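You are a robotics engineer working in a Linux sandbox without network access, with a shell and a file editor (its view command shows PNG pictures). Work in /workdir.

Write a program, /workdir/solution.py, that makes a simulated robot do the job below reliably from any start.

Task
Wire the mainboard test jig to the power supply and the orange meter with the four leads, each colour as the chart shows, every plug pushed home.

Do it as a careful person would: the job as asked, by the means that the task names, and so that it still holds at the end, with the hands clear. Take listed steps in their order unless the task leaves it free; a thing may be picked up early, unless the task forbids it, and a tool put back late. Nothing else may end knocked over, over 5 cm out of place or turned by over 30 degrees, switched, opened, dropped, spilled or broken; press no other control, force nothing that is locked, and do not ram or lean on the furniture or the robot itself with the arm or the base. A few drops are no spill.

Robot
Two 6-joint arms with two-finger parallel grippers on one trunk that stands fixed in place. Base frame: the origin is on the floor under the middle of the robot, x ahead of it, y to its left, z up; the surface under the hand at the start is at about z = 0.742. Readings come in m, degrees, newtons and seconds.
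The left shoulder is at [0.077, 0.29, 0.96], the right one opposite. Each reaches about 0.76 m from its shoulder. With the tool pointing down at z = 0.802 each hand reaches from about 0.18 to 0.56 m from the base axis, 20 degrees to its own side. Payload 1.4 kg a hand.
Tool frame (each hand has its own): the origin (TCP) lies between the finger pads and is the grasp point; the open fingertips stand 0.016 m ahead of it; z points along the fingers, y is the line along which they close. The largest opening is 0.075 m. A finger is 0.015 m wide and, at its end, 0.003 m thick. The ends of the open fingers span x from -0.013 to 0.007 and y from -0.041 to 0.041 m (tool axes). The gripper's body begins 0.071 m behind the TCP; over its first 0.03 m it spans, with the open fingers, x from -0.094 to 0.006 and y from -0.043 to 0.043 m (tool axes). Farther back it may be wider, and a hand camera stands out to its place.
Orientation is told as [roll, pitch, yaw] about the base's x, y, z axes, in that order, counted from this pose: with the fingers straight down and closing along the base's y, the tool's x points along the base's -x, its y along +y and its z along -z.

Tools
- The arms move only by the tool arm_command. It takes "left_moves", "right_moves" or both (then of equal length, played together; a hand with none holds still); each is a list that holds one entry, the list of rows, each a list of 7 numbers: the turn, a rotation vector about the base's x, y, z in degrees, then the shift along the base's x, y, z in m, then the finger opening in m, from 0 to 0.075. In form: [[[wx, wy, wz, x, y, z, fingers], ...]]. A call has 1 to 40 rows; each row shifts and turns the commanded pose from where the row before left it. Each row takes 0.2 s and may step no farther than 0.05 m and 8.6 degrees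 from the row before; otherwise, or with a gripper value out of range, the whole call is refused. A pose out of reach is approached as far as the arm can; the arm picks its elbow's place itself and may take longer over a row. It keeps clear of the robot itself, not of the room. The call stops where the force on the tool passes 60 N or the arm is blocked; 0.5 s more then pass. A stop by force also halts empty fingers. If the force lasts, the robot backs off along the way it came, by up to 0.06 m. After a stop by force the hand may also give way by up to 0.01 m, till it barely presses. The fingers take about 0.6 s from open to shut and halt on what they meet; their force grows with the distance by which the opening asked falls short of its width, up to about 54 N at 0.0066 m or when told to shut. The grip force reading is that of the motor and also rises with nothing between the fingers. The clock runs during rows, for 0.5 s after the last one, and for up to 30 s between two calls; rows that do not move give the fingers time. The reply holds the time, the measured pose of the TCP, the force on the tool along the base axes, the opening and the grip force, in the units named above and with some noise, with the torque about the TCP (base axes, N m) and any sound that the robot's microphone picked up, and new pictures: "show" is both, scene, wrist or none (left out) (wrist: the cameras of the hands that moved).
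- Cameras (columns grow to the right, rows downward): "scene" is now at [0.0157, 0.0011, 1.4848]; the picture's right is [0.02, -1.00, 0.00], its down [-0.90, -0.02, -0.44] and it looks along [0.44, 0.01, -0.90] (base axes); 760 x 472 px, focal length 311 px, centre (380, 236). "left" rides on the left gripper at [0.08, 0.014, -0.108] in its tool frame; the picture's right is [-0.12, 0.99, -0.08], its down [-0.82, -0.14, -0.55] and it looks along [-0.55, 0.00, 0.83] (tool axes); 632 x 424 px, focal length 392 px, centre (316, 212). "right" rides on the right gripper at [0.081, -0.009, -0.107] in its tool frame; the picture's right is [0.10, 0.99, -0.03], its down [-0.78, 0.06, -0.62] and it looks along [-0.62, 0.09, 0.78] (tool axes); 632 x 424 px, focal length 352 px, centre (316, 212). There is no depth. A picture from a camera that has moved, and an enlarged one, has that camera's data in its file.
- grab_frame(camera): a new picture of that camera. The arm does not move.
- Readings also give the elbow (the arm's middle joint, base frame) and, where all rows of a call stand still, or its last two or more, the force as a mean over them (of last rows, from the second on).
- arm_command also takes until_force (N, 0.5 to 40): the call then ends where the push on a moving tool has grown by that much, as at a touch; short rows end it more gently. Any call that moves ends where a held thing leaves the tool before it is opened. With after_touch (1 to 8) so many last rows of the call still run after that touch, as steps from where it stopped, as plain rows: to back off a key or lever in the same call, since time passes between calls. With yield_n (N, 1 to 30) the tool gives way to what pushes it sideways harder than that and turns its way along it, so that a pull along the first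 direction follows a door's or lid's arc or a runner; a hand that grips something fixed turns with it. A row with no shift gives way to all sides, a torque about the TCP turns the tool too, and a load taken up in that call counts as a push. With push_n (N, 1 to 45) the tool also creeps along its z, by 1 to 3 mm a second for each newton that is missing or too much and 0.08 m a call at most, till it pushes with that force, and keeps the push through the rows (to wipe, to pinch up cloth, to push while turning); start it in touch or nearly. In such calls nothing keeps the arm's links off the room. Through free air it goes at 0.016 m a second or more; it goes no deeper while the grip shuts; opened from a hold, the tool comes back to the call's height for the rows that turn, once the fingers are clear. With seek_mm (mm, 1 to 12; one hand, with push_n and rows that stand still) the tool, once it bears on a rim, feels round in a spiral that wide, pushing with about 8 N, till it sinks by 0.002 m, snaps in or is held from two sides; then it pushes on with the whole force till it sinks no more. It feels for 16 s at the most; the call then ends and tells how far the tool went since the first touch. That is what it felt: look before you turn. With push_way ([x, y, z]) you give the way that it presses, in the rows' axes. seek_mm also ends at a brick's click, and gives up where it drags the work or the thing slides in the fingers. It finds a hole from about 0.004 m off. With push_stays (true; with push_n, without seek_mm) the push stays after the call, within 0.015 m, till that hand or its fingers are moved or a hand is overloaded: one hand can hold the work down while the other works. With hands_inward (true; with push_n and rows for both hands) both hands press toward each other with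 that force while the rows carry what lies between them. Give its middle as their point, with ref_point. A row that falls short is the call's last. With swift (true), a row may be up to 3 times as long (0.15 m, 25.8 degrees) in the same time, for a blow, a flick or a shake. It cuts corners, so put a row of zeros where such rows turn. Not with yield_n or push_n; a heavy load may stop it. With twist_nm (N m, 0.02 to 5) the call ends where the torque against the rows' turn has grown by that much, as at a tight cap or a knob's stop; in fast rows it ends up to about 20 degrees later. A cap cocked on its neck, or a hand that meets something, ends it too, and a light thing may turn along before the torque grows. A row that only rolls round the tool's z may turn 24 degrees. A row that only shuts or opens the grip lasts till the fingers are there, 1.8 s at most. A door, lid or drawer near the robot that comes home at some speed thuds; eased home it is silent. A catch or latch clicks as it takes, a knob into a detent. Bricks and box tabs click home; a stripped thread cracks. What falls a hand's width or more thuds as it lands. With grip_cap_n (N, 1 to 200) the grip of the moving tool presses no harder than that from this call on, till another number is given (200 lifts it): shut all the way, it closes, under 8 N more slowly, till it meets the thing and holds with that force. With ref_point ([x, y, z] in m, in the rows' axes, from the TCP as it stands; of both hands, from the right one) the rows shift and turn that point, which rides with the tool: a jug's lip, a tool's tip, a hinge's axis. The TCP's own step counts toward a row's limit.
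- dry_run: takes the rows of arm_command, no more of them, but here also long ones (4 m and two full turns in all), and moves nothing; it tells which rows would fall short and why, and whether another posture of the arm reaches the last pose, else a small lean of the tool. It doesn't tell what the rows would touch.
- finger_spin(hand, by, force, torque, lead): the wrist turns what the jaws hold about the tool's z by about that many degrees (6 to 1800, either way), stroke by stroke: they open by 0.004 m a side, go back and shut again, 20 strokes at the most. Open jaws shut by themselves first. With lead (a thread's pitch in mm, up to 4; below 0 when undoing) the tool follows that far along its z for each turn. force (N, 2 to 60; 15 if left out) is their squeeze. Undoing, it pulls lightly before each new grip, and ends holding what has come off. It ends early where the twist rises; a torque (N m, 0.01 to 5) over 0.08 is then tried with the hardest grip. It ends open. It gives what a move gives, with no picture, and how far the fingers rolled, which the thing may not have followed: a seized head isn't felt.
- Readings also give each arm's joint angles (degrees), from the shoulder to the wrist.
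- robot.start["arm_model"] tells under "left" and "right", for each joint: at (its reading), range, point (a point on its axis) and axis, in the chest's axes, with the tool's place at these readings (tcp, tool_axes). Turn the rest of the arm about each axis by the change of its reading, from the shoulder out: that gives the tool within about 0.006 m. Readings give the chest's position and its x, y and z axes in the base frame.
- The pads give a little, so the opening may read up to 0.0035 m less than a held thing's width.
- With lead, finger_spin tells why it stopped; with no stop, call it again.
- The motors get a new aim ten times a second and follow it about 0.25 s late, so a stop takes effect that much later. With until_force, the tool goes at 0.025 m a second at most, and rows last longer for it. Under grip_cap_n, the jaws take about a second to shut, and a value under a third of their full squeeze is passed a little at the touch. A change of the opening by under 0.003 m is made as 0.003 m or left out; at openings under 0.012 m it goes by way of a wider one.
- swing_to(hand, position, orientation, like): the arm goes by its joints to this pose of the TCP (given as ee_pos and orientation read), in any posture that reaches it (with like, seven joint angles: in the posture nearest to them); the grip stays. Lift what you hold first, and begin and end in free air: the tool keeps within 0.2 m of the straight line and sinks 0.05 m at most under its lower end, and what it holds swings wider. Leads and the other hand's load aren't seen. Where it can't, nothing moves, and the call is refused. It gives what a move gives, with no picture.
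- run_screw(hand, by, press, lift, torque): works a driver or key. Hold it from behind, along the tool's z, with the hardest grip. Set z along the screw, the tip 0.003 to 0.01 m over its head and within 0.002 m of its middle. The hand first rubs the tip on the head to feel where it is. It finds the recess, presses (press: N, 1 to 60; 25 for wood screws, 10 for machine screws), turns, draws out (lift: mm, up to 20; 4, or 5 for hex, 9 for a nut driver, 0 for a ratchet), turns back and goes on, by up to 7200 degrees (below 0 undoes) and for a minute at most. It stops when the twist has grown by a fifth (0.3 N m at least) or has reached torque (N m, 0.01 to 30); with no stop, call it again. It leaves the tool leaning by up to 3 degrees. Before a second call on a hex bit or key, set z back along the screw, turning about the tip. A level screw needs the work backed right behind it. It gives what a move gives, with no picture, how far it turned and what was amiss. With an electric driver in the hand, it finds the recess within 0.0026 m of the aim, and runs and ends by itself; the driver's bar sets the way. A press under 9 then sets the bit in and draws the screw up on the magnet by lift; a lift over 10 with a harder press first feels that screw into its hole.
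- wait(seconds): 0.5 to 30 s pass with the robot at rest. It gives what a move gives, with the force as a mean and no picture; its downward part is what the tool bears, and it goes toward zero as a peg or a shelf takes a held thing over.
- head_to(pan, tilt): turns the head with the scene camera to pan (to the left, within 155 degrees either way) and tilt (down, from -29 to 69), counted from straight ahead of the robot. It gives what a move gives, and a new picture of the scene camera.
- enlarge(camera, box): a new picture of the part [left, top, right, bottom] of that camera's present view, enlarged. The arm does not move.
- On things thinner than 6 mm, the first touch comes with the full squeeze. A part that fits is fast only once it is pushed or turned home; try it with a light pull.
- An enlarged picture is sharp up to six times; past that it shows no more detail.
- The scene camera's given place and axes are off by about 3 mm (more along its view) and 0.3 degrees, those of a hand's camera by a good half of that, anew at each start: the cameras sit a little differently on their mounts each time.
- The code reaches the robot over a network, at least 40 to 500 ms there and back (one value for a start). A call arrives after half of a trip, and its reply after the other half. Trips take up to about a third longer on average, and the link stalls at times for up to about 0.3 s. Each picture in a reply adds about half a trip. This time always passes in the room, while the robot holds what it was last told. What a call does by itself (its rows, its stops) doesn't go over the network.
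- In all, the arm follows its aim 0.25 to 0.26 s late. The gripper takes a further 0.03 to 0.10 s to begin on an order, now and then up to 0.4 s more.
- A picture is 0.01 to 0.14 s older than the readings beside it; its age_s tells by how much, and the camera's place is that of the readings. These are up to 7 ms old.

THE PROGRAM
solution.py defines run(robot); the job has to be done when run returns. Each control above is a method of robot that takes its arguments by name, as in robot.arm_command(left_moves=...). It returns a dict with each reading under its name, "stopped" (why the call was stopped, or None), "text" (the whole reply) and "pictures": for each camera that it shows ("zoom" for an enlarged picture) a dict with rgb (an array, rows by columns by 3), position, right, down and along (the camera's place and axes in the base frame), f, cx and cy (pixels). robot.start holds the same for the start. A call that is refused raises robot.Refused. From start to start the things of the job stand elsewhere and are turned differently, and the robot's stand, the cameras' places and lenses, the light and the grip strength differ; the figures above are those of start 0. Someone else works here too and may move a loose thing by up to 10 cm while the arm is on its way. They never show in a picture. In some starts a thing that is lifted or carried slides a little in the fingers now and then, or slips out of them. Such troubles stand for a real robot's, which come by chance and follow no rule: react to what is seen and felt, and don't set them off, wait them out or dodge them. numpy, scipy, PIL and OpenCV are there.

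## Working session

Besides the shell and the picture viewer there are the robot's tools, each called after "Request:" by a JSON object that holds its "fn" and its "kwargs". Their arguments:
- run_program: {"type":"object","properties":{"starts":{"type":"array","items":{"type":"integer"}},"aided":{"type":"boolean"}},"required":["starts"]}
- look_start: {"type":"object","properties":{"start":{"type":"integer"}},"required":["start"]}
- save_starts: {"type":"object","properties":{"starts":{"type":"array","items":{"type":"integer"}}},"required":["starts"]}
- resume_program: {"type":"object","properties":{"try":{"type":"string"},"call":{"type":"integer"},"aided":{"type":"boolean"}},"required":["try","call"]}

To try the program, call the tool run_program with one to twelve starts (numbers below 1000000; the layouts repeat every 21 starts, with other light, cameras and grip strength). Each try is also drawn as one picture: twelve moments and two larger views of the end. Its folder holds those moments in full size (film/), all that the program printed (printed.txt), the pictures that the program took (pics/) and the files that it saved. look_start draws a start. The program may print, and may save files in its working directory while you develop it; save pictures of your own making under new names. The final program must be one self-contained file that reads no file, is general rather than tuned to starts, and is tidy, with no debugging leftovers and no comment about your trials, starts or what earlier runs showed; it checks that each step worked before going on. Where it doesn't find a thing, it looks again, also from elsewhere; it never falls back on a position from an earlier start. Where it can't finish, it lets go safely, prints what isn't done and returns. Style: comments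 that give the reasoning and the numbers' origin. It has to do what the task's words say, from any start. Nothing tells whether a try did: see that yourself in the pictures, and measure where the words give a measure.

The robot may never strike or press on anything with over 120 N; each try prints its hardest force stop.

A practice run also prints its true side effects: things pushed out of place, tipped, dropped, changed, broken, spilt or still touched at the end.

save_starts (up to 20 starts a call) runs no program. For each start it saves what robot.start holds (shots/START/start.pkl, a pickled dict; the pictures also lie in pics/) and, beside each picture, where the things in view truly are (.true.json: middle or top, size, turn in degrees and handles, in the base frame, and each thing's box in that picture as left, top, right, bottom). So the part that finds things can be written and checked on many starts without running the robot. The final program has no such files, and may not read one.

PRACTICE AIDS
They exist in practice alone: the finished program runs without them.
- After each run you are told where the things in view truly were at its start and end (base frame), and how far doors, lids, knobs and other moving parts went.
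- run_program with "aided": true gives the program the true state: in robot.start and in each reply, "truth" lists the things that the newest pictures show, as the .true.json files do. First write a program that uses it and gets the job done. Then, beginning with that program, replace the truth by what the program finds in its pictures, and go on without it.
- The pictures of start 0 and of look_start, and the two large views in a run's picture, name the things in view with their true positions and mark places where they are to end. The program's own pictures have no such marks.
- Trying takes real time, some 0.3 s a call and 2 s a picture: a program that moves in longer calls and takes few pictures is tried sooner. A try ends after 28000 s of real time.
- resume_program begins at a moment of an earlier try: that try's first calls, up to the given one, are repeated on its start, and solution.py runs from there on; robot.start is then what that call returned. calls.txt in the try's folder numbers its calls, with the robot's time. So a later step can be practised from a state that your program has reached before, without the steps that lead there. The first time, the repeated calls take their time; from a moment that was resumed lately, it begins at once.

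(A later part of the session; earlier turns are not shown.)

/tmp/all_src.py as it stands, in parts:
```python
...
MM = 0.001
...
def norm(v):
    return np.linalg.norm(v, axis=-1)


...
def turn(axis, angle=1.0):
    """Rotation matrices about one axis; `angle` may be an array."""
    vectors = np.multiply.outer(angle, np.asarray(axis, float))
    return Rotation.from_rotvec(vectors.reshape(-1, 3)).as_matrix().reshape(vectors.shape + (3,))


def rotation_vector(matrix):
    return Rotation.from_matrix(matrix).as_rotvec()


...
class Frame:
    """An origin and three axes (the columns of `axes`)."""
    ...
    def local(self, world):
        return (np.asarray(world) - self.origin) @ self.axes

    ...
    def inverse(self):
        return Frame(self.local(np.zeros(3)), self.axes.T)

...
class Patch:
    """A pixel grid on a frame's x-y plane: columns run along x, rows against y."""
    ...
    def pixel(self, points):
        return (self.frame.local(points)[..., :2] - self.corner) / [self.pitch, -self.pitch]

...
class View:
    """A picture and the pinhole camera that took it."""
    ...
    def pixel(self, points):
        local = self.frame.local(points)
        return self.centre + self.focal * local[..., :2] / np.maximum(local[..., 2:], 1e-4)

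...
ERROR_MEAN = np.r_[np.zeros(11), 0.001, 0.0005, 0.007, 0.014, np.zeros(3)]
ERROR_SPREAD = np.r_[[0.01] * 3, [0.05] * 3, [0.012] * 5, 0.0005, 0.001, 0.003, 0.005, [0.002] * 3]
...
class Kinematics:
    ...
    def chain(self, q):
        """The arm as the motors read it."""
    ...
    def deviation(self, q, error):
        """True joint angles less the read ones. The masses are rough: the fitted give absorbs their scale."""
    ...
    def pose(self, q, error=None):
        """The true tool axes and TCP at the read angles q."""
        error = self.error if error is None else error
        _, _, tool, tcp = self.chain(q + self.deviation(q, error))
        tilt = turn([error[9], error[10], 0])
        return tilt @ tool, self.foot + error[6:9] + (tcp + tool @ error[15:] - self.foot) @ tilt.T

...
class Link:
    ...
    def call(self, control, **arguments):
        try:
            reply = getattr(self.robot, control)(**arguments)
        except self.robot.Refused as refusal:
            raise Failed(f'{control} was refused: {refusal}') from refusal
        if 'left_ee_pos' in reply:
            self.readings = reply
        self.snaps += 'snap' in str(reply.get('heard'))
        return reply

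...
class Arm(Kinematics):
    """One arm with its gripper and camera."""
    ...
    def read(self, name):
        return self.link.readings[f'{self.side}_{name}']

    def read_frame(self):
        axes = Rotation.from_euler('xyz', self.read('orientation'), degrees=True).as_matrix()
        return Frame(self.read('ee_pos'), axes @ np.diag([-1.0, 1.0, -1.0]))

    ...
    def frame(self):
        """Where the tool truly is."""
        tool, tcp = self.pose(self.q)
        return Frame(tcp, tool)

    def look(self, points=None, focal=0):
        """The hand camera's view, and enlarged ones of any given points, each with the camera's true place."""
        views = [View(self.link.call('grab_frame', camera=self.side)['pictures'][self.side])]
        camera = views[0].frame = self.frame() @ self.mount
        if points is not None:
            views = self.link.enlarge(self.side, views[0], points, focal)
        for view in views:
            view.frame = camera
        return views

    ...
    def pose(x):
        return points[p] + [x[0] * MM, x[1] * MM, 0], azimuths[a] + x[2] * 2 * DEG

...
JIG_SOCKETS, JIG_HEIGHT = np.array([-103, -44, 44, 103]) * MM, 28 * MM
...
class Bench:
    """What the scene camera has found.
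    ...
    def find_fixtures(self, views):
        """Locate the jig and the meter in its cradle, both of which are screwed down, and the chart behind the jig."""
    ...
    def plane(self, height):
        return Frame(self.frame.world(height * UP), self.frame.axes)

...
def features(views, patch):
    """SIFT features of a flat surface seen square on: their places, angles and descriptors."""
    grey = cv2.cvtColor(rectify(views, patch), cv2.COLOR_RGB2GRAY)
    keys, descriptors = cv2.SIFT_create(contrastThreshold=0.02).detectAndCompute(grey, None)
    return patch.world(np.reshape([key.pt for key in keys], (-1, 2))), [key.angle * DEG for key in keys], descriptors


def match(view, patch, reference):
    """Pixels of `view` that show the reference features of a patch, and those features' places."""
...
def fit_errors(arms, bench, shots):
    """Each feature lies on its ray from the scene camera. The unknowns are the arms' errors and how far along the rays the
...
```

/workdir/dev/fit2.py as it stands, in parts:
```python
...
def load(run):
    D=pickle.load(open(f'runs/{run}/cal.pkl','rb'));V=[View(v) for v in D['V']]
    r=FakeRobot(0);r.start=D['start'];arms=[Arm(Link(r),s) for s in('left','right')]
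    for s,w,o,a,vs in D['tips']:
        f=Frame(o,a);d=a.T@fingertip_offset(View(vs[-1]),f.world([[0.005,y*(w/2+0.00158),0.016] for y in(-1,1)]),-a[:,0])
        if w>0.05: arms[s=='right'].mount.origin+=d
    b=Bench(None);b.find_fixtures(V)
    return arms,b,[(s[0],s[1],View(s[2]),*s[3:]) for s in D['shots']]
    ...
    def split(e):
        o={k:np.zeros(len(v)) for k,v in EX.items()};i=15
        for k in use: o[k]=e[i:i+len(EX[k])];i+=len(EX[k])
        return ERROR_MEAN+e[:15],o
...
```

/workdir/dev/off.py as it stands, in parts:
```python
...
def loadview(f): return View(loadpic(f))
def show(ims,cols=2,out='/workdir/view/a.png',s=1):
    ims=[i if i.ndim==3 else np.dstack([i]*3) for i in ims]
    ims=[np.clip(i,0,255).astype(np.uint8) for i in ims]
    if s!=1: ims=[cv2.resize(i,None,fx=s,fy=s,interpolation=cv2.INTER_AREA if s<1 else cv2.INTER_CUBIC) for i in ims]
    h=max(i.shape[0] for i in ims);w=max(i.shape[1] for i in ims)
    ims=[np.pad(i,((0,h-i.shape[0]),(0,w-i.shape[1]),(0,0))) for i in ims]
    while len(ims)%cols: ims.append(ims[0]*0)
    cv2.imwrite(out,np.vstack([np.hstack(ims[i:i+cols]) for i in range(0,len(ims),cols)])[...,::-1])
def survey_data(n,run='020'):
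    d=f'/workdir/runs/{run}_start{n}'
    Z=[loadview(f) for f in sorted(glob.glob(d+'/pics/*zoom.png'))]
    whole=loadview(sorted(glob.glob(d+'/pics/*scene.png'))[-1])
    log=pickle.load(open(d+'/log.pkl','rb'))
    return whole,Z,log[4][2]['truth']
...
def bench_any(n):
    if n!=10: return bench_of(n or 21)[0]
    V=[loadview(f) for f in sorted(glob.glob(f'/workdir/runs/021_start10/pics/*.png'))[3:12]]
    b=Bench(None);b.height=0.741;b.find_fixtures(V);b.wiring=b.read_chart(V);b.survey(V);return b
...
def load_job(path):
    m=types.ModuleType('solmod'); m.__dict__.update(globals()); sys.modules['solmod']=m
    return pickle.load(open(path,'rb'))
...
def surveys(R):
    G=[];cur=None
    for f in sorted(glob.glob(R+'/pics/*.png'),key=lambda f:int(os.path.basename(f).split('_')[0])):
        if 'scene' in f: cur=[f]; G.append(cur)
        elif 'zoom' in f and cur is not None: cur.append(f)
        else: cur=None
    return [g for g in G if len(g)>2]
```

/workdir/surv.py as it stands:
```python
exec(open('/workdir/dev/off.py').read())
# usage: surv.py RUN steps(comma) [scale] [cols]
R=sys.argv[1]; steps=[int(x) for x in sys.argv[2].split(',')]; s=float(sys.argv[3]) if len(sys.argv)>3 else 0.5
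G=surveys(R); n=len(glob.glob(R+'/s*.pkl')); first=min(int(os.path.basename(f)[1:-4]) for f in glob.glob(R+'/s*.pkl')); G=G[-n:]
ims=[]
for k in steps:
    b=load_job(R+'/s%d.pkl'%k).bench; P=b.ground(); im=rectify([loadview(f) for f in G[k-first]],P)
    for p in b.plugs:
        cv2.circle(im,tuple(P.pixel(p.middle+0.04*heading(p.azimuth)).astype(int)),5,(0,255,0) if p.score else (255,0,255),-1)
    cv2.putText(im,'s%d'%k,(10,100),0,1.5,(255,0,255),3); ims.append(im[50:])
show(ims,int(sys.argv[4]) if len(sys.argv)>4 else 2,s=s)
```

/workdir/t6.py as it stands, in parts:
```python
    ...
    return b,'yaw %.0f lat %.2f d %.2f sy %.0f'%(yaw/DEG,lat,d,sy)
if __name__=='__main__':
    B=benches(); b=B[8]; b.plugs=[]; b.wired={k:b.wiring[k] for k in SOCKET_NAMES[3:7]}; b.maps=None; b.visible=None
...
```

View /workdir/view/a.png

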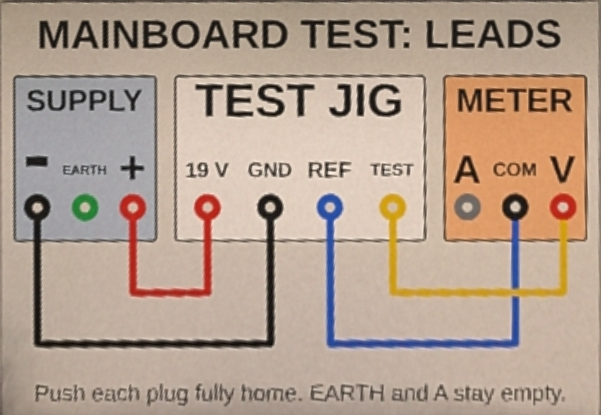

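```bash
cd /workdir && grep "^cal\|^mount" runs/051_start30/printed.txt; grep -h "^cal" runs/051_start*/printed.txt | cut -c1-100; grep "touch\|grip\|KEPT" runs/051_start30/printed.txt | sed 's/at call.*//' | tr '\n' ' ' | sed 's/KEPT/\n/g; s/  */ /g' | cut -c1-200; python3 - <<'E'
exec(open('/workdir/dev/off.py').read())
b=load_job('runs/051_start30/s23.pkl').bench; print(b.plugs,b.height,b.scale); print({k:v.panel.origin for k,v in b.sockets.items()})
E
python3 surv.py runs/051_start30 4,11,14,22 0.6 2
```

```text
mount [-3.5751 -0.0027  3.2939]
mount [0.1169 0.6729 1.9078]
cal 2.200927231274367 0.004159655988867858 [ 0.0002  0.0003 -0.0053  0.0012 -0.0081] [ 0.2  2.8  0.3  1.8 -0.2  0.5  1.3 -0.  -0.5 -2.3 -2.4  3.1 -4.5 -5.9 -1.5  0.8  0.5  0.2 -0.1 -0.5  0.3 -1.  -0.5  0.7 -0.3 -0.5 -0.1 -0.2 -0.5 -1.  -0.3 -0.6 -0.4  1.1 -0.2 -1.2  0.3  0.1  0.1 -0.3  0.1 -0.2]
cal 1.1033839757946942 -0.0019606104301421044 [ 0.0008 -0.0004 -0.0025  0.0007  0.005 ] [-0.2 -0.9 -
cal 1.2201012724477582 0.015726419752585947 [-0.0001  0.0006 -0.0038  0.0036  0.0049] [-0.1 -0.2 -0.
cal 1.2770700435203897 -0.010295744087048394 [-0.0033 -0.0003 -0.0015 -0.0037 -0.0021] [-1.   1.   0
cal 1.2119766904212959 -0.006569784138410388 [ 0.0023  0.0002 -0.0013  0.0003  0.0028] [ 1.   1.3  0
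cal 1.0403188167671682 0.010499774085837982 [ 0.0015 -0.     -0.0007  0.002   0.0015] [ 0.3  0.3  1.
cal 2.200927231274367 0.004159655988867858 [ 0.0002  0.0003 -0.0053  0.0012 -0.0081] [ 0.2  2.8  0.3
cal 0.8480995673696101 0.007214256225451721 [0.0018 0.0004 0.0013 0.0015 0.0054] [ 0.8  0.7  0.6  0.
cal 1.2264396952242145 -0.005300425355028619 [ 0.0001 -0.0008 -0.0015  0.0014  0.003 ] [ 0.5 -1.2  0

 s0 touch -4 [-1.3 0.5 -1.8] [-3.2, -3.5, 7.5] grip 0.0102 [ 1.3 0.3 -1.5] [1.1, -0.6, 2.5] 
 s1 touch -4 [-0.1 0.9 -2.5] [-1.9, 1.6, 0.7] grip 0.0102 [-0.3 0.7 -2.6] [-1.2, 0.9, 1.4] 
 s2 touch -4 [-2.3 -0.1 -0.7] [-4.9, 9.8, 10.5] grip 0.0102 [-0.2 -0.7 0.3] [0.3, 1.2, 4.1] 
 s3 touch -4 [-0.5 -0.7 -1.3] [-0.9, 3.5, 8.9] grip 0.0102 [-0.2 -0.8 -0.9] [-0.7, 0.3, 1.3] 
 s4 touch 2 [0.3 0.8 4.2] [0.1, -1.7, 7.7] grip 0.0 [-0.9 1.4 4.4] [-1.3, -0.3, 2.6] 
 s5 touch 2 [-0.1 0.5 4.2] [-0.2, -1.4, 6.5] grip 0.0 [0.5 0.5 4.6] [0.5, -1.4, 1.7] 
 s6 touch -4 [ 0. -0.8 -4.5] [-1.1, 0.0, -0.1] grip 0.0104 [ 0.6 -0.8 -6.3] [-2.4, 0.0, 1.4] touch 2 [-0.7 0.5 1.2] [-2.2, 0.5, 0.5] 
 s7 touch -4 [-0.2 -1.2 -3.7] [0.6, 0.2, 1.0] grip 0.0141 [-1.6 -2.2 -4.4] [-3.2, 0.6, 3.6] touch 2 [-0.3 -1.1 1.4] [-3.0, 0.9, 0.6] 
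 s8 touch -4 [ 0.1 -0.3 -3.6] [-1.5, 0.2, 1.0] grip 0.0104 [ 0.4 -0.4 -4.1] [-2.6, 0.1, 0.4] touch 2 [-0.4 -0.7 1.9] [-0.1, 0.7, 2.4] 
 s9 touch -4 [-0.6 0.7 -3.4] [-2.2, 0.5, 1.8] grip 0.0102 [-0.5 0.6 -4.4] [-1.8, -0.6, -0.3] touch 2 [-0.6 0.2 2.1] [-1.1, 0.5, 1.6] 
 s10 touch -4 [ 0.4 0.3 -4.1] [-1.0, -0.1, 0.9] grip 0.0099 [ 0.5 0.3 -4.3] [0.1, 0.8, 1.4] 
 s11 touch -1 [ 0.4 -0.2 1.9] [-2.2, 0.7, 6.3] grip 0.0 [0.2 0.2 1.9] [-0.9, -0.2, 3.1] 
 s12 touch -1 [0. 0.4 1.3] [-1.6, -0.9, 4.8] grip 0.0 [0.1 0.2 1.7] [-3.7, -0.4, 2.2] 
 s13 touch -1 [0.1 0.7 2.4] [1.1, -3.6, 8.4] grip 0.0 [-1. 1.9 2.8] [-0.7, -1.4, 3.2] 
 s14 touch -1 [0. 0.1 1.5] [-2.9, -1.9, 7.7] grip 0.0 [-4.9 2.1 1.9] [-0.2, -1.6, 4.6] 
 s15 touch -4 [-0.6 -1.2 -1.1] [-0.1, 1.9, 6.5] grip 0.0102 [-0.1 -1.7 -1.1] [-1.7, 1.4, 2.8] 
 s16 touch -4 [-0.6 -1.4 -0.9] [1.0, 3.6, 7.6] grip 0.0102 [-1.2 -1.5 -0.4] [2.3, 0.7, 0.7] 
 s17 touch -1 [-0.3 1. 1.7] [-3.2, -0.5, 6.2] grip 0.0 [-7. 2.5 2.2] [-0.2, -1.1, 4.1] 
 s18 touch -1 [ 0.7 -0.1 1. ] [-1.8, 0.1, 1.7] grip 0.0 [0.8 0.1 1.2] [-1.0, 0.4, 0.5] 
 s19 touch -4 [ 0.3 -0.4 -0.6] [-0.8, 1.2, 8.1] grip 0.0 [-1.7 0.3 -0.2] [0.0, -0.5, 3.1] 
 s20 touch -4 [-1.7 -0.1 -0.5] [-1.8, 0.1, 6.5] grip 0.0 [-1. -0.1 -0.4] [-1.5, 0.8, 1.8] 
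 s21 touch -4 [ 1. 0.1 -0.6] [-2.0, 0.4, 7.9] grip 0.0 [-1. -0.4 -0.2] [-0.5, -0.1, 2.4] 
 s22 touch -4 [ 0.9 0.7 -0.6] [-1.8, -0.1, 5.3] grip 0.0 [ 0.3 0.3 -0.6] [-4.2, 0.2, 1.3] 
 s23 
[Plug(colour='red', middle=array([0.5178, 0.2884, 0.7445]), azimuth=np.float64(1.29070524351263), score=np.float64(0.9033602553495221))] 0.738880673973948 0.9442669295291213
{'jig 19 V': array([ 0.5224, -0.0024,  0.7653]), 'jig GND': array([ 0.5087, -0.0563,  0.7653]), 'jig REF': array([ 0.4882, -0.1373,  0.7653]), 'jig TEST': array([ 0.4746, -0.1914,  0.7653]), 'meter A': array([ 0.4252, -0.3525,  0.7691]), 'meter COM': array([ 0.4191, -0.3768,  0.7691]), 'meter V': array([ 0.4129, -0.4011,  0.7691]), 'supply -': array([0.5371, 0.2322, 0.77  ]), 'supply EARTH': array([0.5331, 0.1993, 0.77  ]), 'supply +': array([0.529 , 0.1664, 0.77  ])}
```

View /workdir/view/a.png

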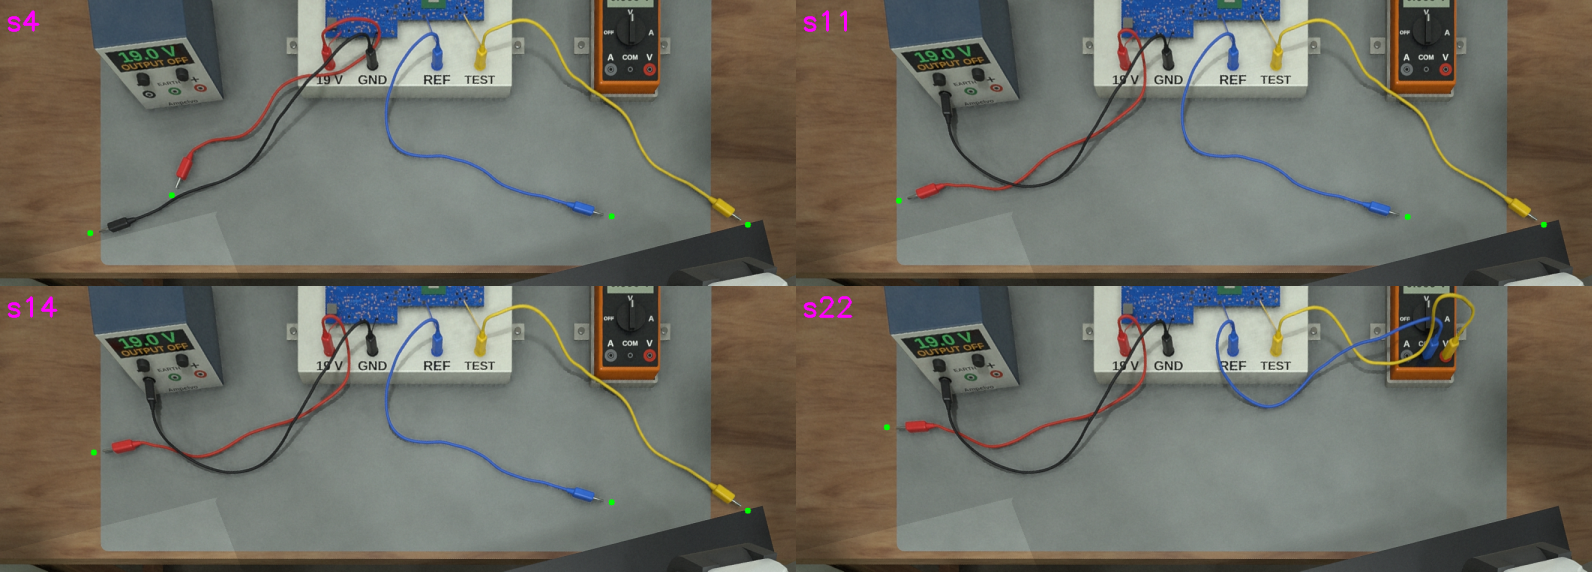

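```bash
cd /workdir && cat > recal.py <<'E'
exec(open('/workdir/dev/off.py').read())
def shots_of(R,n):
    c='/tmp/shots_%s.pkl'%os.path.basename(R)
    job=load_job(R+'/s0.pkl'); arms=[p.arm for p in job.pilots]
    G=surveys(R); b=Bench(None); b.find_fixtures([loadview(f) for f in G[0]])
    if os.path.exists(c): return arms,b,pickle.load(open(c,'rb'))
    scale, meter = b.scale, b.sockets['meter COM'].panel
    surfaces = [Patch(b.plane(scale * JIG_HEIGHT), (-0.135, 0.135), (-0.028, 0.014), 0.5 * MM),
                Patch(meter, (-0.035, 0.035), (-0.012, 0.118), 0.5 * MM),
                Patch(b.plane(scale * 35 * MM), (-0.105, 0.105), (0.03, 0.1), 0.5 * MM), b.chart]
    views=[loadview(f) for f in G[2]]; refs=[features(views,p) for p in surfaces]
    fs=sorted(glob.glob(R+'/pics/*.png'),key=lambda f:int(os.path.basename(f).split('_')[0]))
    fs=fs[fs.index(G[2][-1])+1:fs.index(G[3][0])]
    log=pickle.load(open(R+'/log.pkl','rb')); grabs=[i for i,l in enumerate(log) if l[0]=='grab_frame'][4:4+len(fs)]
    shots=[]
    for f,i in zip(fs,grabs):
        index=int('right' in f); arm=arms[index]; r=log[i][2] if 'left_ee_pos' in log[i][2] else log[i-1][2]; arm.link.readings=r
        view=loadview(f); pixels, places = zip(*[match(view, *s) for s in zip(surfaces, refs)])
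        shots.append((index,arm.q,view,np.vstack(pixels),np.vstack(places),np.repeat(range(4),[len(p) for p in pixels])))
    pickle.dump(shots,open(c,'wb')); return arms,b,shots
if __name__=='__main__':
    R=sys.argv[1]; arms,b,shots=shots_of(R,0)
    h=b.height; fit_errors(arms,b,shots); st=(b.height-h)/(h-b.eye[2])
    for index,q,view,pixels,places,surface in shots:
        m=view.pixel(places+(places-b.eye)*st)-pixels
        print(index,np.degrees(q).round(),np.bincount(surface,minlength=4),[np.median(m[surface==s],0).round(1).tolist() for s in set(surface)])
E
python3 recal.py runs/051_start30
```

```text
cal 2.897631484182407 0.005134130474257161 [ 0.0001  0.0002 -0.0053  0.0012 -0.009 ] [ 0.3  2.   0.7  2.  -0.2  0.6  1.4 -0.2 -0.8 -2.4 -2.6  3.3 -4.1 -6.7 -0.3  1.   0.5 -0.3 -0.2 -0.3  0.2 -1.  -0.5  0.7 -0.3 -0.5 -0.1 -0.3 -0.4 -1.2 -0.4 -0.6 -0.5  1.1 -0.2 -1.2  0.4  0.   0.1 -0.3  0.1 -0.2]
0 [ -43.   33.  113.  -26.  -17. -100.] [25  0 24 79] [[-0.5, 8.0], [0.5, 5.1], [3.6, 0.2]]
0 [-47.  65.  20.  66. -16. -80.] [54  0 31 79] [[-0.3, -4.9], [-2.2, -2.9], [-1.4, -5.0]]
0 [-35.  49.  61.  30.  26. -79.] [40  0 55 47] [[0.1, 4.8], [-0.2, 2.8], [1.8, 2.1]]
0 [-53.  45.  73.  23. -39. -51.] [50  0  0 74] [[-1.6, 0.5], [0.8, -5.2]]
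0 [-59.  70.  33.  20.  -2. -32.] [0 0 0 0] []
0 [-30.  69.  16.  68.  30. -28.] [28  0 30 59] [[-3.4, -17.4], [-3.9, -8.8], [-0.7, -6.1]]
0 [-41.  45.  72.  17.  16.  -2.] [39  0  0 56] [[7.2, -2.3], [6.2, -5.0]]
0 [-51.  58.  38.  59. -32.  15.] [38  0 44 80] [[9.7, 4.0], [5.4, 3.5], [5.3, -1.4]]
0 [-21.  63.  17.  84.  23.  43.] [53  0 34 31] [[-6.1, 0.2], [-5.6, -0.1], [-2.0, -3.2]]
0 [-60.  64.  45.  14.  -2.  46.] [0 0 0 0] []
0 [-58.  44.  90.   2. -46.  68.] [51  0 49 24] [[-0.3, -0.7], [-0.1, 0.8], [-3.5, 0.6]]
0 [-50.  62.  26.  62.  -4.  86.] [32  0 19 26] [[0.5, 1.4], [0.1, 1.3], [-0.6, -3.3]]
0 [-31.  39.  77.  30.   7.  87.] [51  0 36 26] [[0.9, -2.9], [2.3, -3.7], [4.5, -10.9]]
0 [-28.  33. 119. -33.  10.  90.] [33  0  0 13] [[-0.2, 1.2], [-1.3, -3.2]]
1 [ -31.   10.  123.   20.  -31. -110.] [ 0 38  0  0] [[0.3, 0.3]]
1 [ 41.  69.  20.  89.  29. -81.] [62  0 60 33] [[-2.2, 4.2], [-2.2, 5.2], [-1.8, 4.1]]
1 [ 12.  -1. 136.   9.  27. -80.] [15 85  0  0] [[0.3, -0.0], [1.0, -0.3]]
1 [ 23.  41.  69.  39. -19. -54.] [26  0 20  0] [[-1.0, -1.0], [-2.8, -1.6]]
1 [ 46.  29. 113.  -7.  37. -26.] [ 0  0  0 67] [[0.2, -4.7]]
1 [-22.   3. 136.  -3. -14. -14.] [ 0 35  0 50] [[-0.7, -0.0], [-4.4, -4.0]]
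1 [-30.  29.  83.  57. -31.   5.] [ 0 81  0 31] [[0.8, 0.0], [-3.1, 1.0]]
1 [27. 56. 36. 88. 25. 13.] [46  0 54 63] [[0.1, -2.0], [-0.8, -1.8], [-0.8, -3.2]]
1 [ 12.  37.  83.  23. -33.  50.] [  0   0 117  71] [[1.5, 0.2], [-1.8, -0.1]]
1 [ 8. 23. 95. 46. 34. 51.] [ 0 39  0 21] [[0.9, 0.3], [0.6, -3.2]]
1 [-43.  22. 119.  14. -46.  68.] [ 0 89  0  0] [[0.7, 0.1]]
1 [ -7.  -4. 139.  -1.   6.  81.] [ 0 48  0  0] [[-0.5, 0.1]]
1 [ 34.  59.  25.  79.  16. 101.] [66  0 27 55] [[-1.3, 1.1], [-1.0, 0.1], [-0.6, -2.8]]
1 [ 39.  23. 132. -27.  41. 108.] [ 11   0   0 118] [[2.0, 0.7], [-4.2, -1.6]]
0 [ -1. -29.  62.  87.  -2.  -0.] [  0   0   0 148] [[-361.0, -2.4]]
0 [-37.  33.  92.   8. -10.   3.] [109 138 185  71] [[-868.0, -65.2], [-1514.0, 238.8], [-347.0, 47.2], [-429.4, 314.1]]
```

```bash
cd /workdir && cat > recal2.py <<'E'
__name__='x'
exec(open('/workdir/recal.py').read())
__name__='__main__'
R=sys.argv[1]; arms,b,shots=shots_of(R,0); shots=shots[:28]
log=pickle.load(open(R+'/log.pkl','rb')); grabs=[i for i,l in enumerate(log) if l[0]=='grab_frame'][4:32]
for a in arms: print(a.side,a.lengths,a.hand,a.foot,a.shoulder,np.degrees(a.limits).T[:,1:4], log[0][2]['arm_model'][a.side]['at'])
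for (index,q,*_),i in zip(shots,grabs):
    r=log[i][2]; a=arms[index]; rr=r if 'left_ee_pos' in r else log[i-1][2]
    if index==0:
        a.link.readings=rr; p=dict(r['pictures'][a.side]); p['rgb']=np.zeros((2,2,3)); m=a.read_frame().inverse()@View(p).frame
        print((np.degrees(q)-np.delete(rr[a.side+'_joint angles'],2)).round(1), (m.origin*1e3).round(1), np.degrees(rotation_vector(m.axes@a.mount.axes.T)).round(2), p.get('age_s'), rr[a.side+'_wrist_force'], 'left_ee_pos' in r)
E
rm /tmp/shots_*; python3 recal2.py runs/051_start30
```

```text
Traceback (most recent call last):
  File "/workdir/recal2.py", line 4, in <module>
    R=sys.argv[1]; arms,b,shots=shots_of(R,0); shots=shots[:28]
                                ~~~~~~~~^^^^^
  File "<string>", line 20, in shots_of
_pickle.PicklingError: Can't pickle <class 'x.View'>: import of module 'x' failed
```

```bash
cd /workdir && sed -i "1d" recal2.py && sed -i "1s/.*/exec(open('\/workdir\/recal.py').read().split('if __name__')[0])/" recal2.py && rm -f /tmp/shots_*; python3 recal2.py runs/051_start30
```

```text
left [0.264  0.2522 0.074 ] [ 0.0441 -0.      0.1663] [0.0603 0.3    0.9599] 0.020017245069501942 [[-87.9931  12.     -74.1922]
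 [118.0069 161.2135 101.8078]] [43.59, 16.03, 0.0, 89.09, 74.53, 89.67, 43.33]
right [0.2641 0.2522 0.074 ] [ 0.044  -0.      0.1663] [ 0.06   -0.3     0.9599] 0.01996246727298507 [[-87.9906  12.     -74.2609]
 [118.0094 161.2359 101.7391]] [14.68, 11.44, 0.0, 86.9, 81.65, 89.65, 14.35]
[ -86.4    0.   -13.7   13.7 -123.8 -199.5] [  83.     7.9 -109.2] [0.08 0.05 0.03] 0.051 [0.2, 0.6, 2.1] False
[ -95.    -0.1  -13.7   13.8 -121.  -160.9] [  83.1    8.  -109.3] [0.09 0.09 0.03] 0.05 [-4.8, 5.9, 0.0] False
[ -70.8   -0.   -13.7   13.9  -38.7 -158.2] [  83.4    8.2 -108.9] [0.06 0.01 0.  ] 0.031 [5.3, -4.1, -0.7] False
[-105.1   -0.1  -13.7   13.7 -167.8 -101.1] [  83.1    7.6 -109. ] [-0.04  0.04 -0.04] 0.026 [0.3, -0.8, 1.6] False
[-118.7   -0.1  -13.6   13.7  -94.2  -63.2] [  83.     7.8 -109.1] [0.03 0.04 0.  ] 0.05 [-2.9, 7.1, 0.6] False
[-60.   -0.2 -13.3  13.6 -29.1 -55.8] [  83.     8.  -109.3] [0.04 0.06 0.06] 0.054 [-5.5, 4.1, 0.1] False
[-81.3  -0.1 -13.6  13.7 -57.2  -4.4] [  83.     7.6 -109.4] [-0.07  0.01 -0.  ] 0.043 [0.9, 0.0, -0.7] False
[-102.4   -0.2  -13.6   13.7 -153.8   30.3] [  83.1    7.9 -109.3] [-0.06  0.05 -0.04] 0.034 [-3.6, 5.5, -0.3] False
[-42.   -0.3 -13.2  13.5 -44.5  85.5] [  83.2    7.9 -108.8] [0.01 0.12 0.02] 0.049 [5.0, -2.1, 0.2] False
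[-119.6   -0.1  -13.7   13.7  -93.7   91.5] [  83.1    7.8 -109.1] [0.   0.03 0.05] 0.035 [-2.7, 6.4, 1.1] False
[-115.2   -0.   -13.7   13.8 -181.1  136.8] [  82.8    8.  -109.2] [-0.19  0.1   0.05] 0.033 [-0.3, -0.3, 2.0] False
[-99.9  -0.1 -13.8  13.8 -98.9 172.4] [  83.2    7.6 -109.3] [-0.06  0.08  0.01] 0.048 [-5.4, 7.1, -0.5] False
[-62.   -0.1 -13.5  13.6 -76.9 174.8] [  82.8    7.8 -109.1] [-0.03  0.12 -0.03] 0.05 [3.9, -2.0, -1.2] False
[-55.   -0.1 -13.7  13.8 -69.3 179.9] [  83.3    7.8 -109.1] [-0.09  0.04  0.02] 0.024 [-0.1, 0.1, 2.8] False
```

```bash
cd /workdir && cat > recal3.py <<'E'
exec(open('/workdir/recal.py').read().split('if __name__')[0])
for R in sys.argv[1:]:
  arms,b,shots=shots_of(R,0); shots=shots[:28]
  for index,arm in enumerate(arms):
    S=[s for s in shots if s[0]==index]; Q=np.array([s[1] for s in S]); D=np.sign(np.diff(Q,axis=0,prepend=[Arm.PARK]))
    e=np.zeros(18); e[11:15]=1; M=arm.deviation(Q,e)
    def run(extra,show_=False):
        sp=np.r_[ERROR_SPREAD,0.012,0.003,0.003,0.02,0.02,0.05,[0.02]*3,[0.005]*3,[0.02]*6,[0.02]*6,[0.03]*6]
        on=np.r_[np.ones(24),['r' in extra]*3,['s' in extra]*3,['g' in extra]*6,['d' in extra]*6,['k' in extra]*6]
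        def misses(x,per=False):
            x=x*sp*on; st,*own,si,up=x[18:24]
            tool,tcp=arm.pose(Q+np.sign(M)*x[30:36]+D*x[36:42]+(Q-Q.mean(0))*x[42:48],ERROR_MEAN+x[:18]); out=[]
            for i,(_,_,view,pixels,places,surface) in enumerate(S):
                sl=(surface==3)*(b.chart.frame.local(places)[:,:2]@[si,up]-0.2*up)
                view.frame=Frame(tcp[i],tool[i])@Frame(arm.mount.origin+x[27:30],turn(x[24:27])@arm.mount.axes)
                out.append(view.pixel(places+(places-b.eye)*(st+np.r_[0,own][surface]+sl)[:,None])-pixels)
            return out if per else np.vstack(out)
        share=np.concatenate([np.full(len(s[3]),10/(len(s[3])+20)) for s in S]); x=np.zeros(len(sp))
        for tol in (500,50,8,3):
            w=np.sqrt(share/(1+(norm(misses(x))/tol)**2))[:,None]
            x=least_squares(lambda x:np.r_[(w*misses(x)).ravel(),x],x,method='lm',ftol=1e-5).x
        print(R[-2:],arm.side,extra.ljust(3),'%.2f'%np.median(norm(misses(x))),x[:18].round(1),np.degrees((x*sp)[24:][on[24:]>0]).round(2))
    for ex in os.environ.get('EX',',r,s,g,d,k').split(','): run(ex)
E
python3 recal3.py runs/051_start30 | sed 's/  */ /g'
```

```text
30 left 4.02 [ 0.1 2.4 0.5 1.7 -0.2 0.5 1.8 -0. -1.4 -1.9 -2.2 2.1 -4.6 -5.7 -1.6 1.5 0.5 -0.1] []
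30 left r 3.93 [ 0.1 2.6 0.7 1.8 -0.3 0.9 1.7 -0.1 -1.2 -1.8 -2.3 2.2 -5. -5.7 -1.5 1.3 1. -0.3] [ 0.77 0.12 -0.92]
30 left s 4.01 [ 0.1 2.4 0.5 1.7 -0.2 0.5 1.8 -0. -1.5 -1.9 -2.1 2. -4.6 -5.7 -1.6 0.2 0.1 -0. ] [ 0.16 0.05 -0.02]
30 left g 3.99 [ 0. 0.9 -0.3 1.3 -0.2 0.5 1.7 0.1 -1.1 -2.5 -2.6 1. -4.4 -5.8 -0.7 1.5 0.5 -0.1] [ 0. 2.45 -0.22 0.93 -0.1 0. ]
30 left d 2.74 [ 0.4 2. -1.1 1.6 -0.4 0.8 2.2 -0.2 -2.1 -1.7 -0.6 2.6 -4.5 -3.1 -1.2 2.5 0.3 -1. ] [ 0. -0.03 0.65 0.98 0.52 -0.16]
30 left k 3.30 [-1. 1.6 -3.1 1.8 -0.3 0.4 2. 0.3 -0.9 -0.6 -0.6 1.7 -2.3 -0.4 -1.6 1.1 0.8 -1. ] [-0.89 2.33 2.6 3. 0.08 -0.13]
30 right 1.45 [-0. -0.7 0.4 -1. -0.5 0.7 -0.3 -0.6 -0.1 -0.2 -0.4 -0.9 -0.5 -0.8 -0.3 1. -0.2 -1.2] []
30 right r 1.41 [-0.1 -0.9 0.7 -1. -0.5 0.8 -0.4 -0.5 -0.1 -0.2 -0.6 -0.6 -0.6 -1.1 -0.1 0.5 0.3 -1.4] [ 0.26 0.2 -0.1 ]
30 right s 1.44 [-0. -0.7 0.4 -1. -0.5 0.7 -0.3 -0.6 -0.1 -0.2 -0.4 -0.9 -0.5 -0.9 -0.4 0.1 -0. -0.2] [ 0.1 -0.02 -0.12]
30 right g 1.15 [-0. -0.2 0.3 -0.9 -0.5 0.8 -0.2 -0.5 0. -0.3 -0.2 0. -0.2 -0.4 -0.9 0.8 -0.2 -1.2] [ 0. -1. 0.36 -0.23 0.13 0. ]
30 right d 1.16 [ 0.2 -0.8 1. -1. -0.6 0.8 -0.4 -0.5 0.2 -0.4 -0.6 -1.6 0. -1.6 0. 0.4 -0.3 -0.9] [-0.11 0.07 0. 0.05 -0.21 -0.1 ]
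30 right k 1.09 [-0.1 -0.9 0.9 -1.1 -0.5 0.7 -0.2 -0.5 -0.2 -0.3 -0.1 -1.2 -1.5 0.7 2.3 1.1 -0.2 -1.9] [ 0.14 0.13 0.18 0.6 0.78 -0.11]
```

```bash
cd /workdir && cat > recal4.py <<'E'
exec(open('/workdir/recal.py').read().split('if __name__')[0])
R=sys.argv[1]; arms,b,shots=shots_of(R,0); shots=shots[:28]
st,own,si,up=0.0042,[0.0002,0.0003,-0.0053],0.0012,-0.008
for index,arm in enumerate(arms[:1]):
    S=[s for s in shots if s[0]==index]; Q=np.array([s[1] for s in S]); D=np.diff(Q,axis=0,prepend=[Arm.PARK])
    e=np.zeros(18); e[11:15]=1; M=arm.deviation(Q,e)
    for i,(_,q,view,pixels,places,surface) in enumerate(S):
        if not len(pixels): continue
        sl=(surface==3)*(b.chart.frame.local(places)[:,:2]@[si,up]-0.2*up); P=places+(places-b.eye)*(st+np.r_[0,own][surface]+sl)[:,None]
        def f(x):
            _,_,tool,tcp=arm.chain(q+x); view.frame=Frame(tcp,tool)@arm.mount; return np.r_[(view.pixel(P)-pixels).ravel(),x*20]
        r=least_squares(f,np.zeros(6),loss='soft_l1')
        d=np.degrees(r.x); print(np.degrees(q).round(),d.round(1),'sum %.1f'%d[1:4].sum(),'M',M[i,1:5].round(1),'D',np.degrees(D[i]).round(),'%.1f'%np.median(np.abs(r.fun)))
E
python3 recal4.py runs/051_start30 | sed 's/  */ /g'; python3 - <<'E'
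exec(open('/workdir/recal.py').read().split('if __name__')[0])
arms,b,shots=shots_of('runs/051_start30',0)
show([s[2].rgb for s in shots[:14]],5,s=0.5)
E
```

```text
[ -43. 33. 113. -26. -17. -100.] [ 2.1 3.2 -3.5 4.1 1.5 3.2] sum 3.7 M [8.7 4.2 1.4 0.1] D [ -43. 61. 53. -114. -17. -100.] 0.3
[-47. 65. 20. 66. -16. -80.] [ 1.1 10.3 -17.8 11.9 0.2 2.3] sum 4.4 M [13.2 5.8 0.8 0.1] D [ -4. 32. -92. 91. 1. 19.] 0.3
[-35. 49. 61. 30. 26. -79.] [ 1.1 4.6 -6.9 7.4 0. 2.6] sum 5.1 M [11.9 5.7 1. -0.3] D [ 12. -17. 41. -36. 41. 1.] 0.2
[-53. 45. 73. 23. -39. -51.] [ 2. 3.6 -3.6 3.1 0.6 3.7] sum 3.0 M [11.2 5.4 0.9 0.3] D [-17. -4. 12. -7. -65. 29.] 0.3
[-30. 69. 16. 68. 30. -28.] [ 0.5 8.5 -14.3 10.8 -0.2 1.3] sum 5.0 M [13.3 5.6 0.6 -0.3] D [ 29. -1. -16. 48. 33. 4.] 0.3
[-41. 45. 72. 17. 16. -2.] [ 1.7 4.1 -5.6 6.8 0.3 2.8] sum 5.3 M [11.3 5.6 1.1 -0.1] D [-11. -24. 56. -51. -14. 26.] 0.2
[-51. 58. 38. 59. -32. 15.] [ 1.8 5.3 -7.7 5.9 -0.2 3. ] sum 3.5 M [12.5 5.6 0.5 0.3] D [-11. 13. -34. 42. -48. 17.] 0.2
[-21. 63. 17. 84. 23. 43.] [ 0.5 8.2 -13.6 10.2 -0.2 1. ] sum 4.8 M [12.6 5.4 0.4 -0.2] D [ 30. 5. -22. 25. 55. 28.] 0.3
[-58. 44. 90. 2. -46. 68.] [ 2.3 3.1 -2.6 1.6 0.9 4.9] sum 2.0 M [10.3 4.6 0.9 0.4] D [ 2. -20. 44. -13. -44. 23.] 0.2
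[-50. 62. 26. 62. -4. 86.] [ 1.5 10.3 -18.4 12.9 -0.3 2.7] sum 4.9 M [13.1 5.9 0.8 0.1] D [ 8. 18. -64. 60. 41. 18.] 0.3
[-31. 39. 77. 30. 7. 87.] [ 1.5 4.3 -6.4 6.8 -0.1 2.4] sum 4.8 M [10.6 5.5 0.9 0. ] D [ 19. -22. 51. -32. 11. 1.] 0.2
[-28. 33. 119. -33. 10. 90.] [ 1.7 2.5 -4.5 6.6 0.9 2.7] sum 4.6 M [ 8.3 3.8 1.4 -0. ] D [ 3. -6. 42. -63. 4. 3.] 0.3
```

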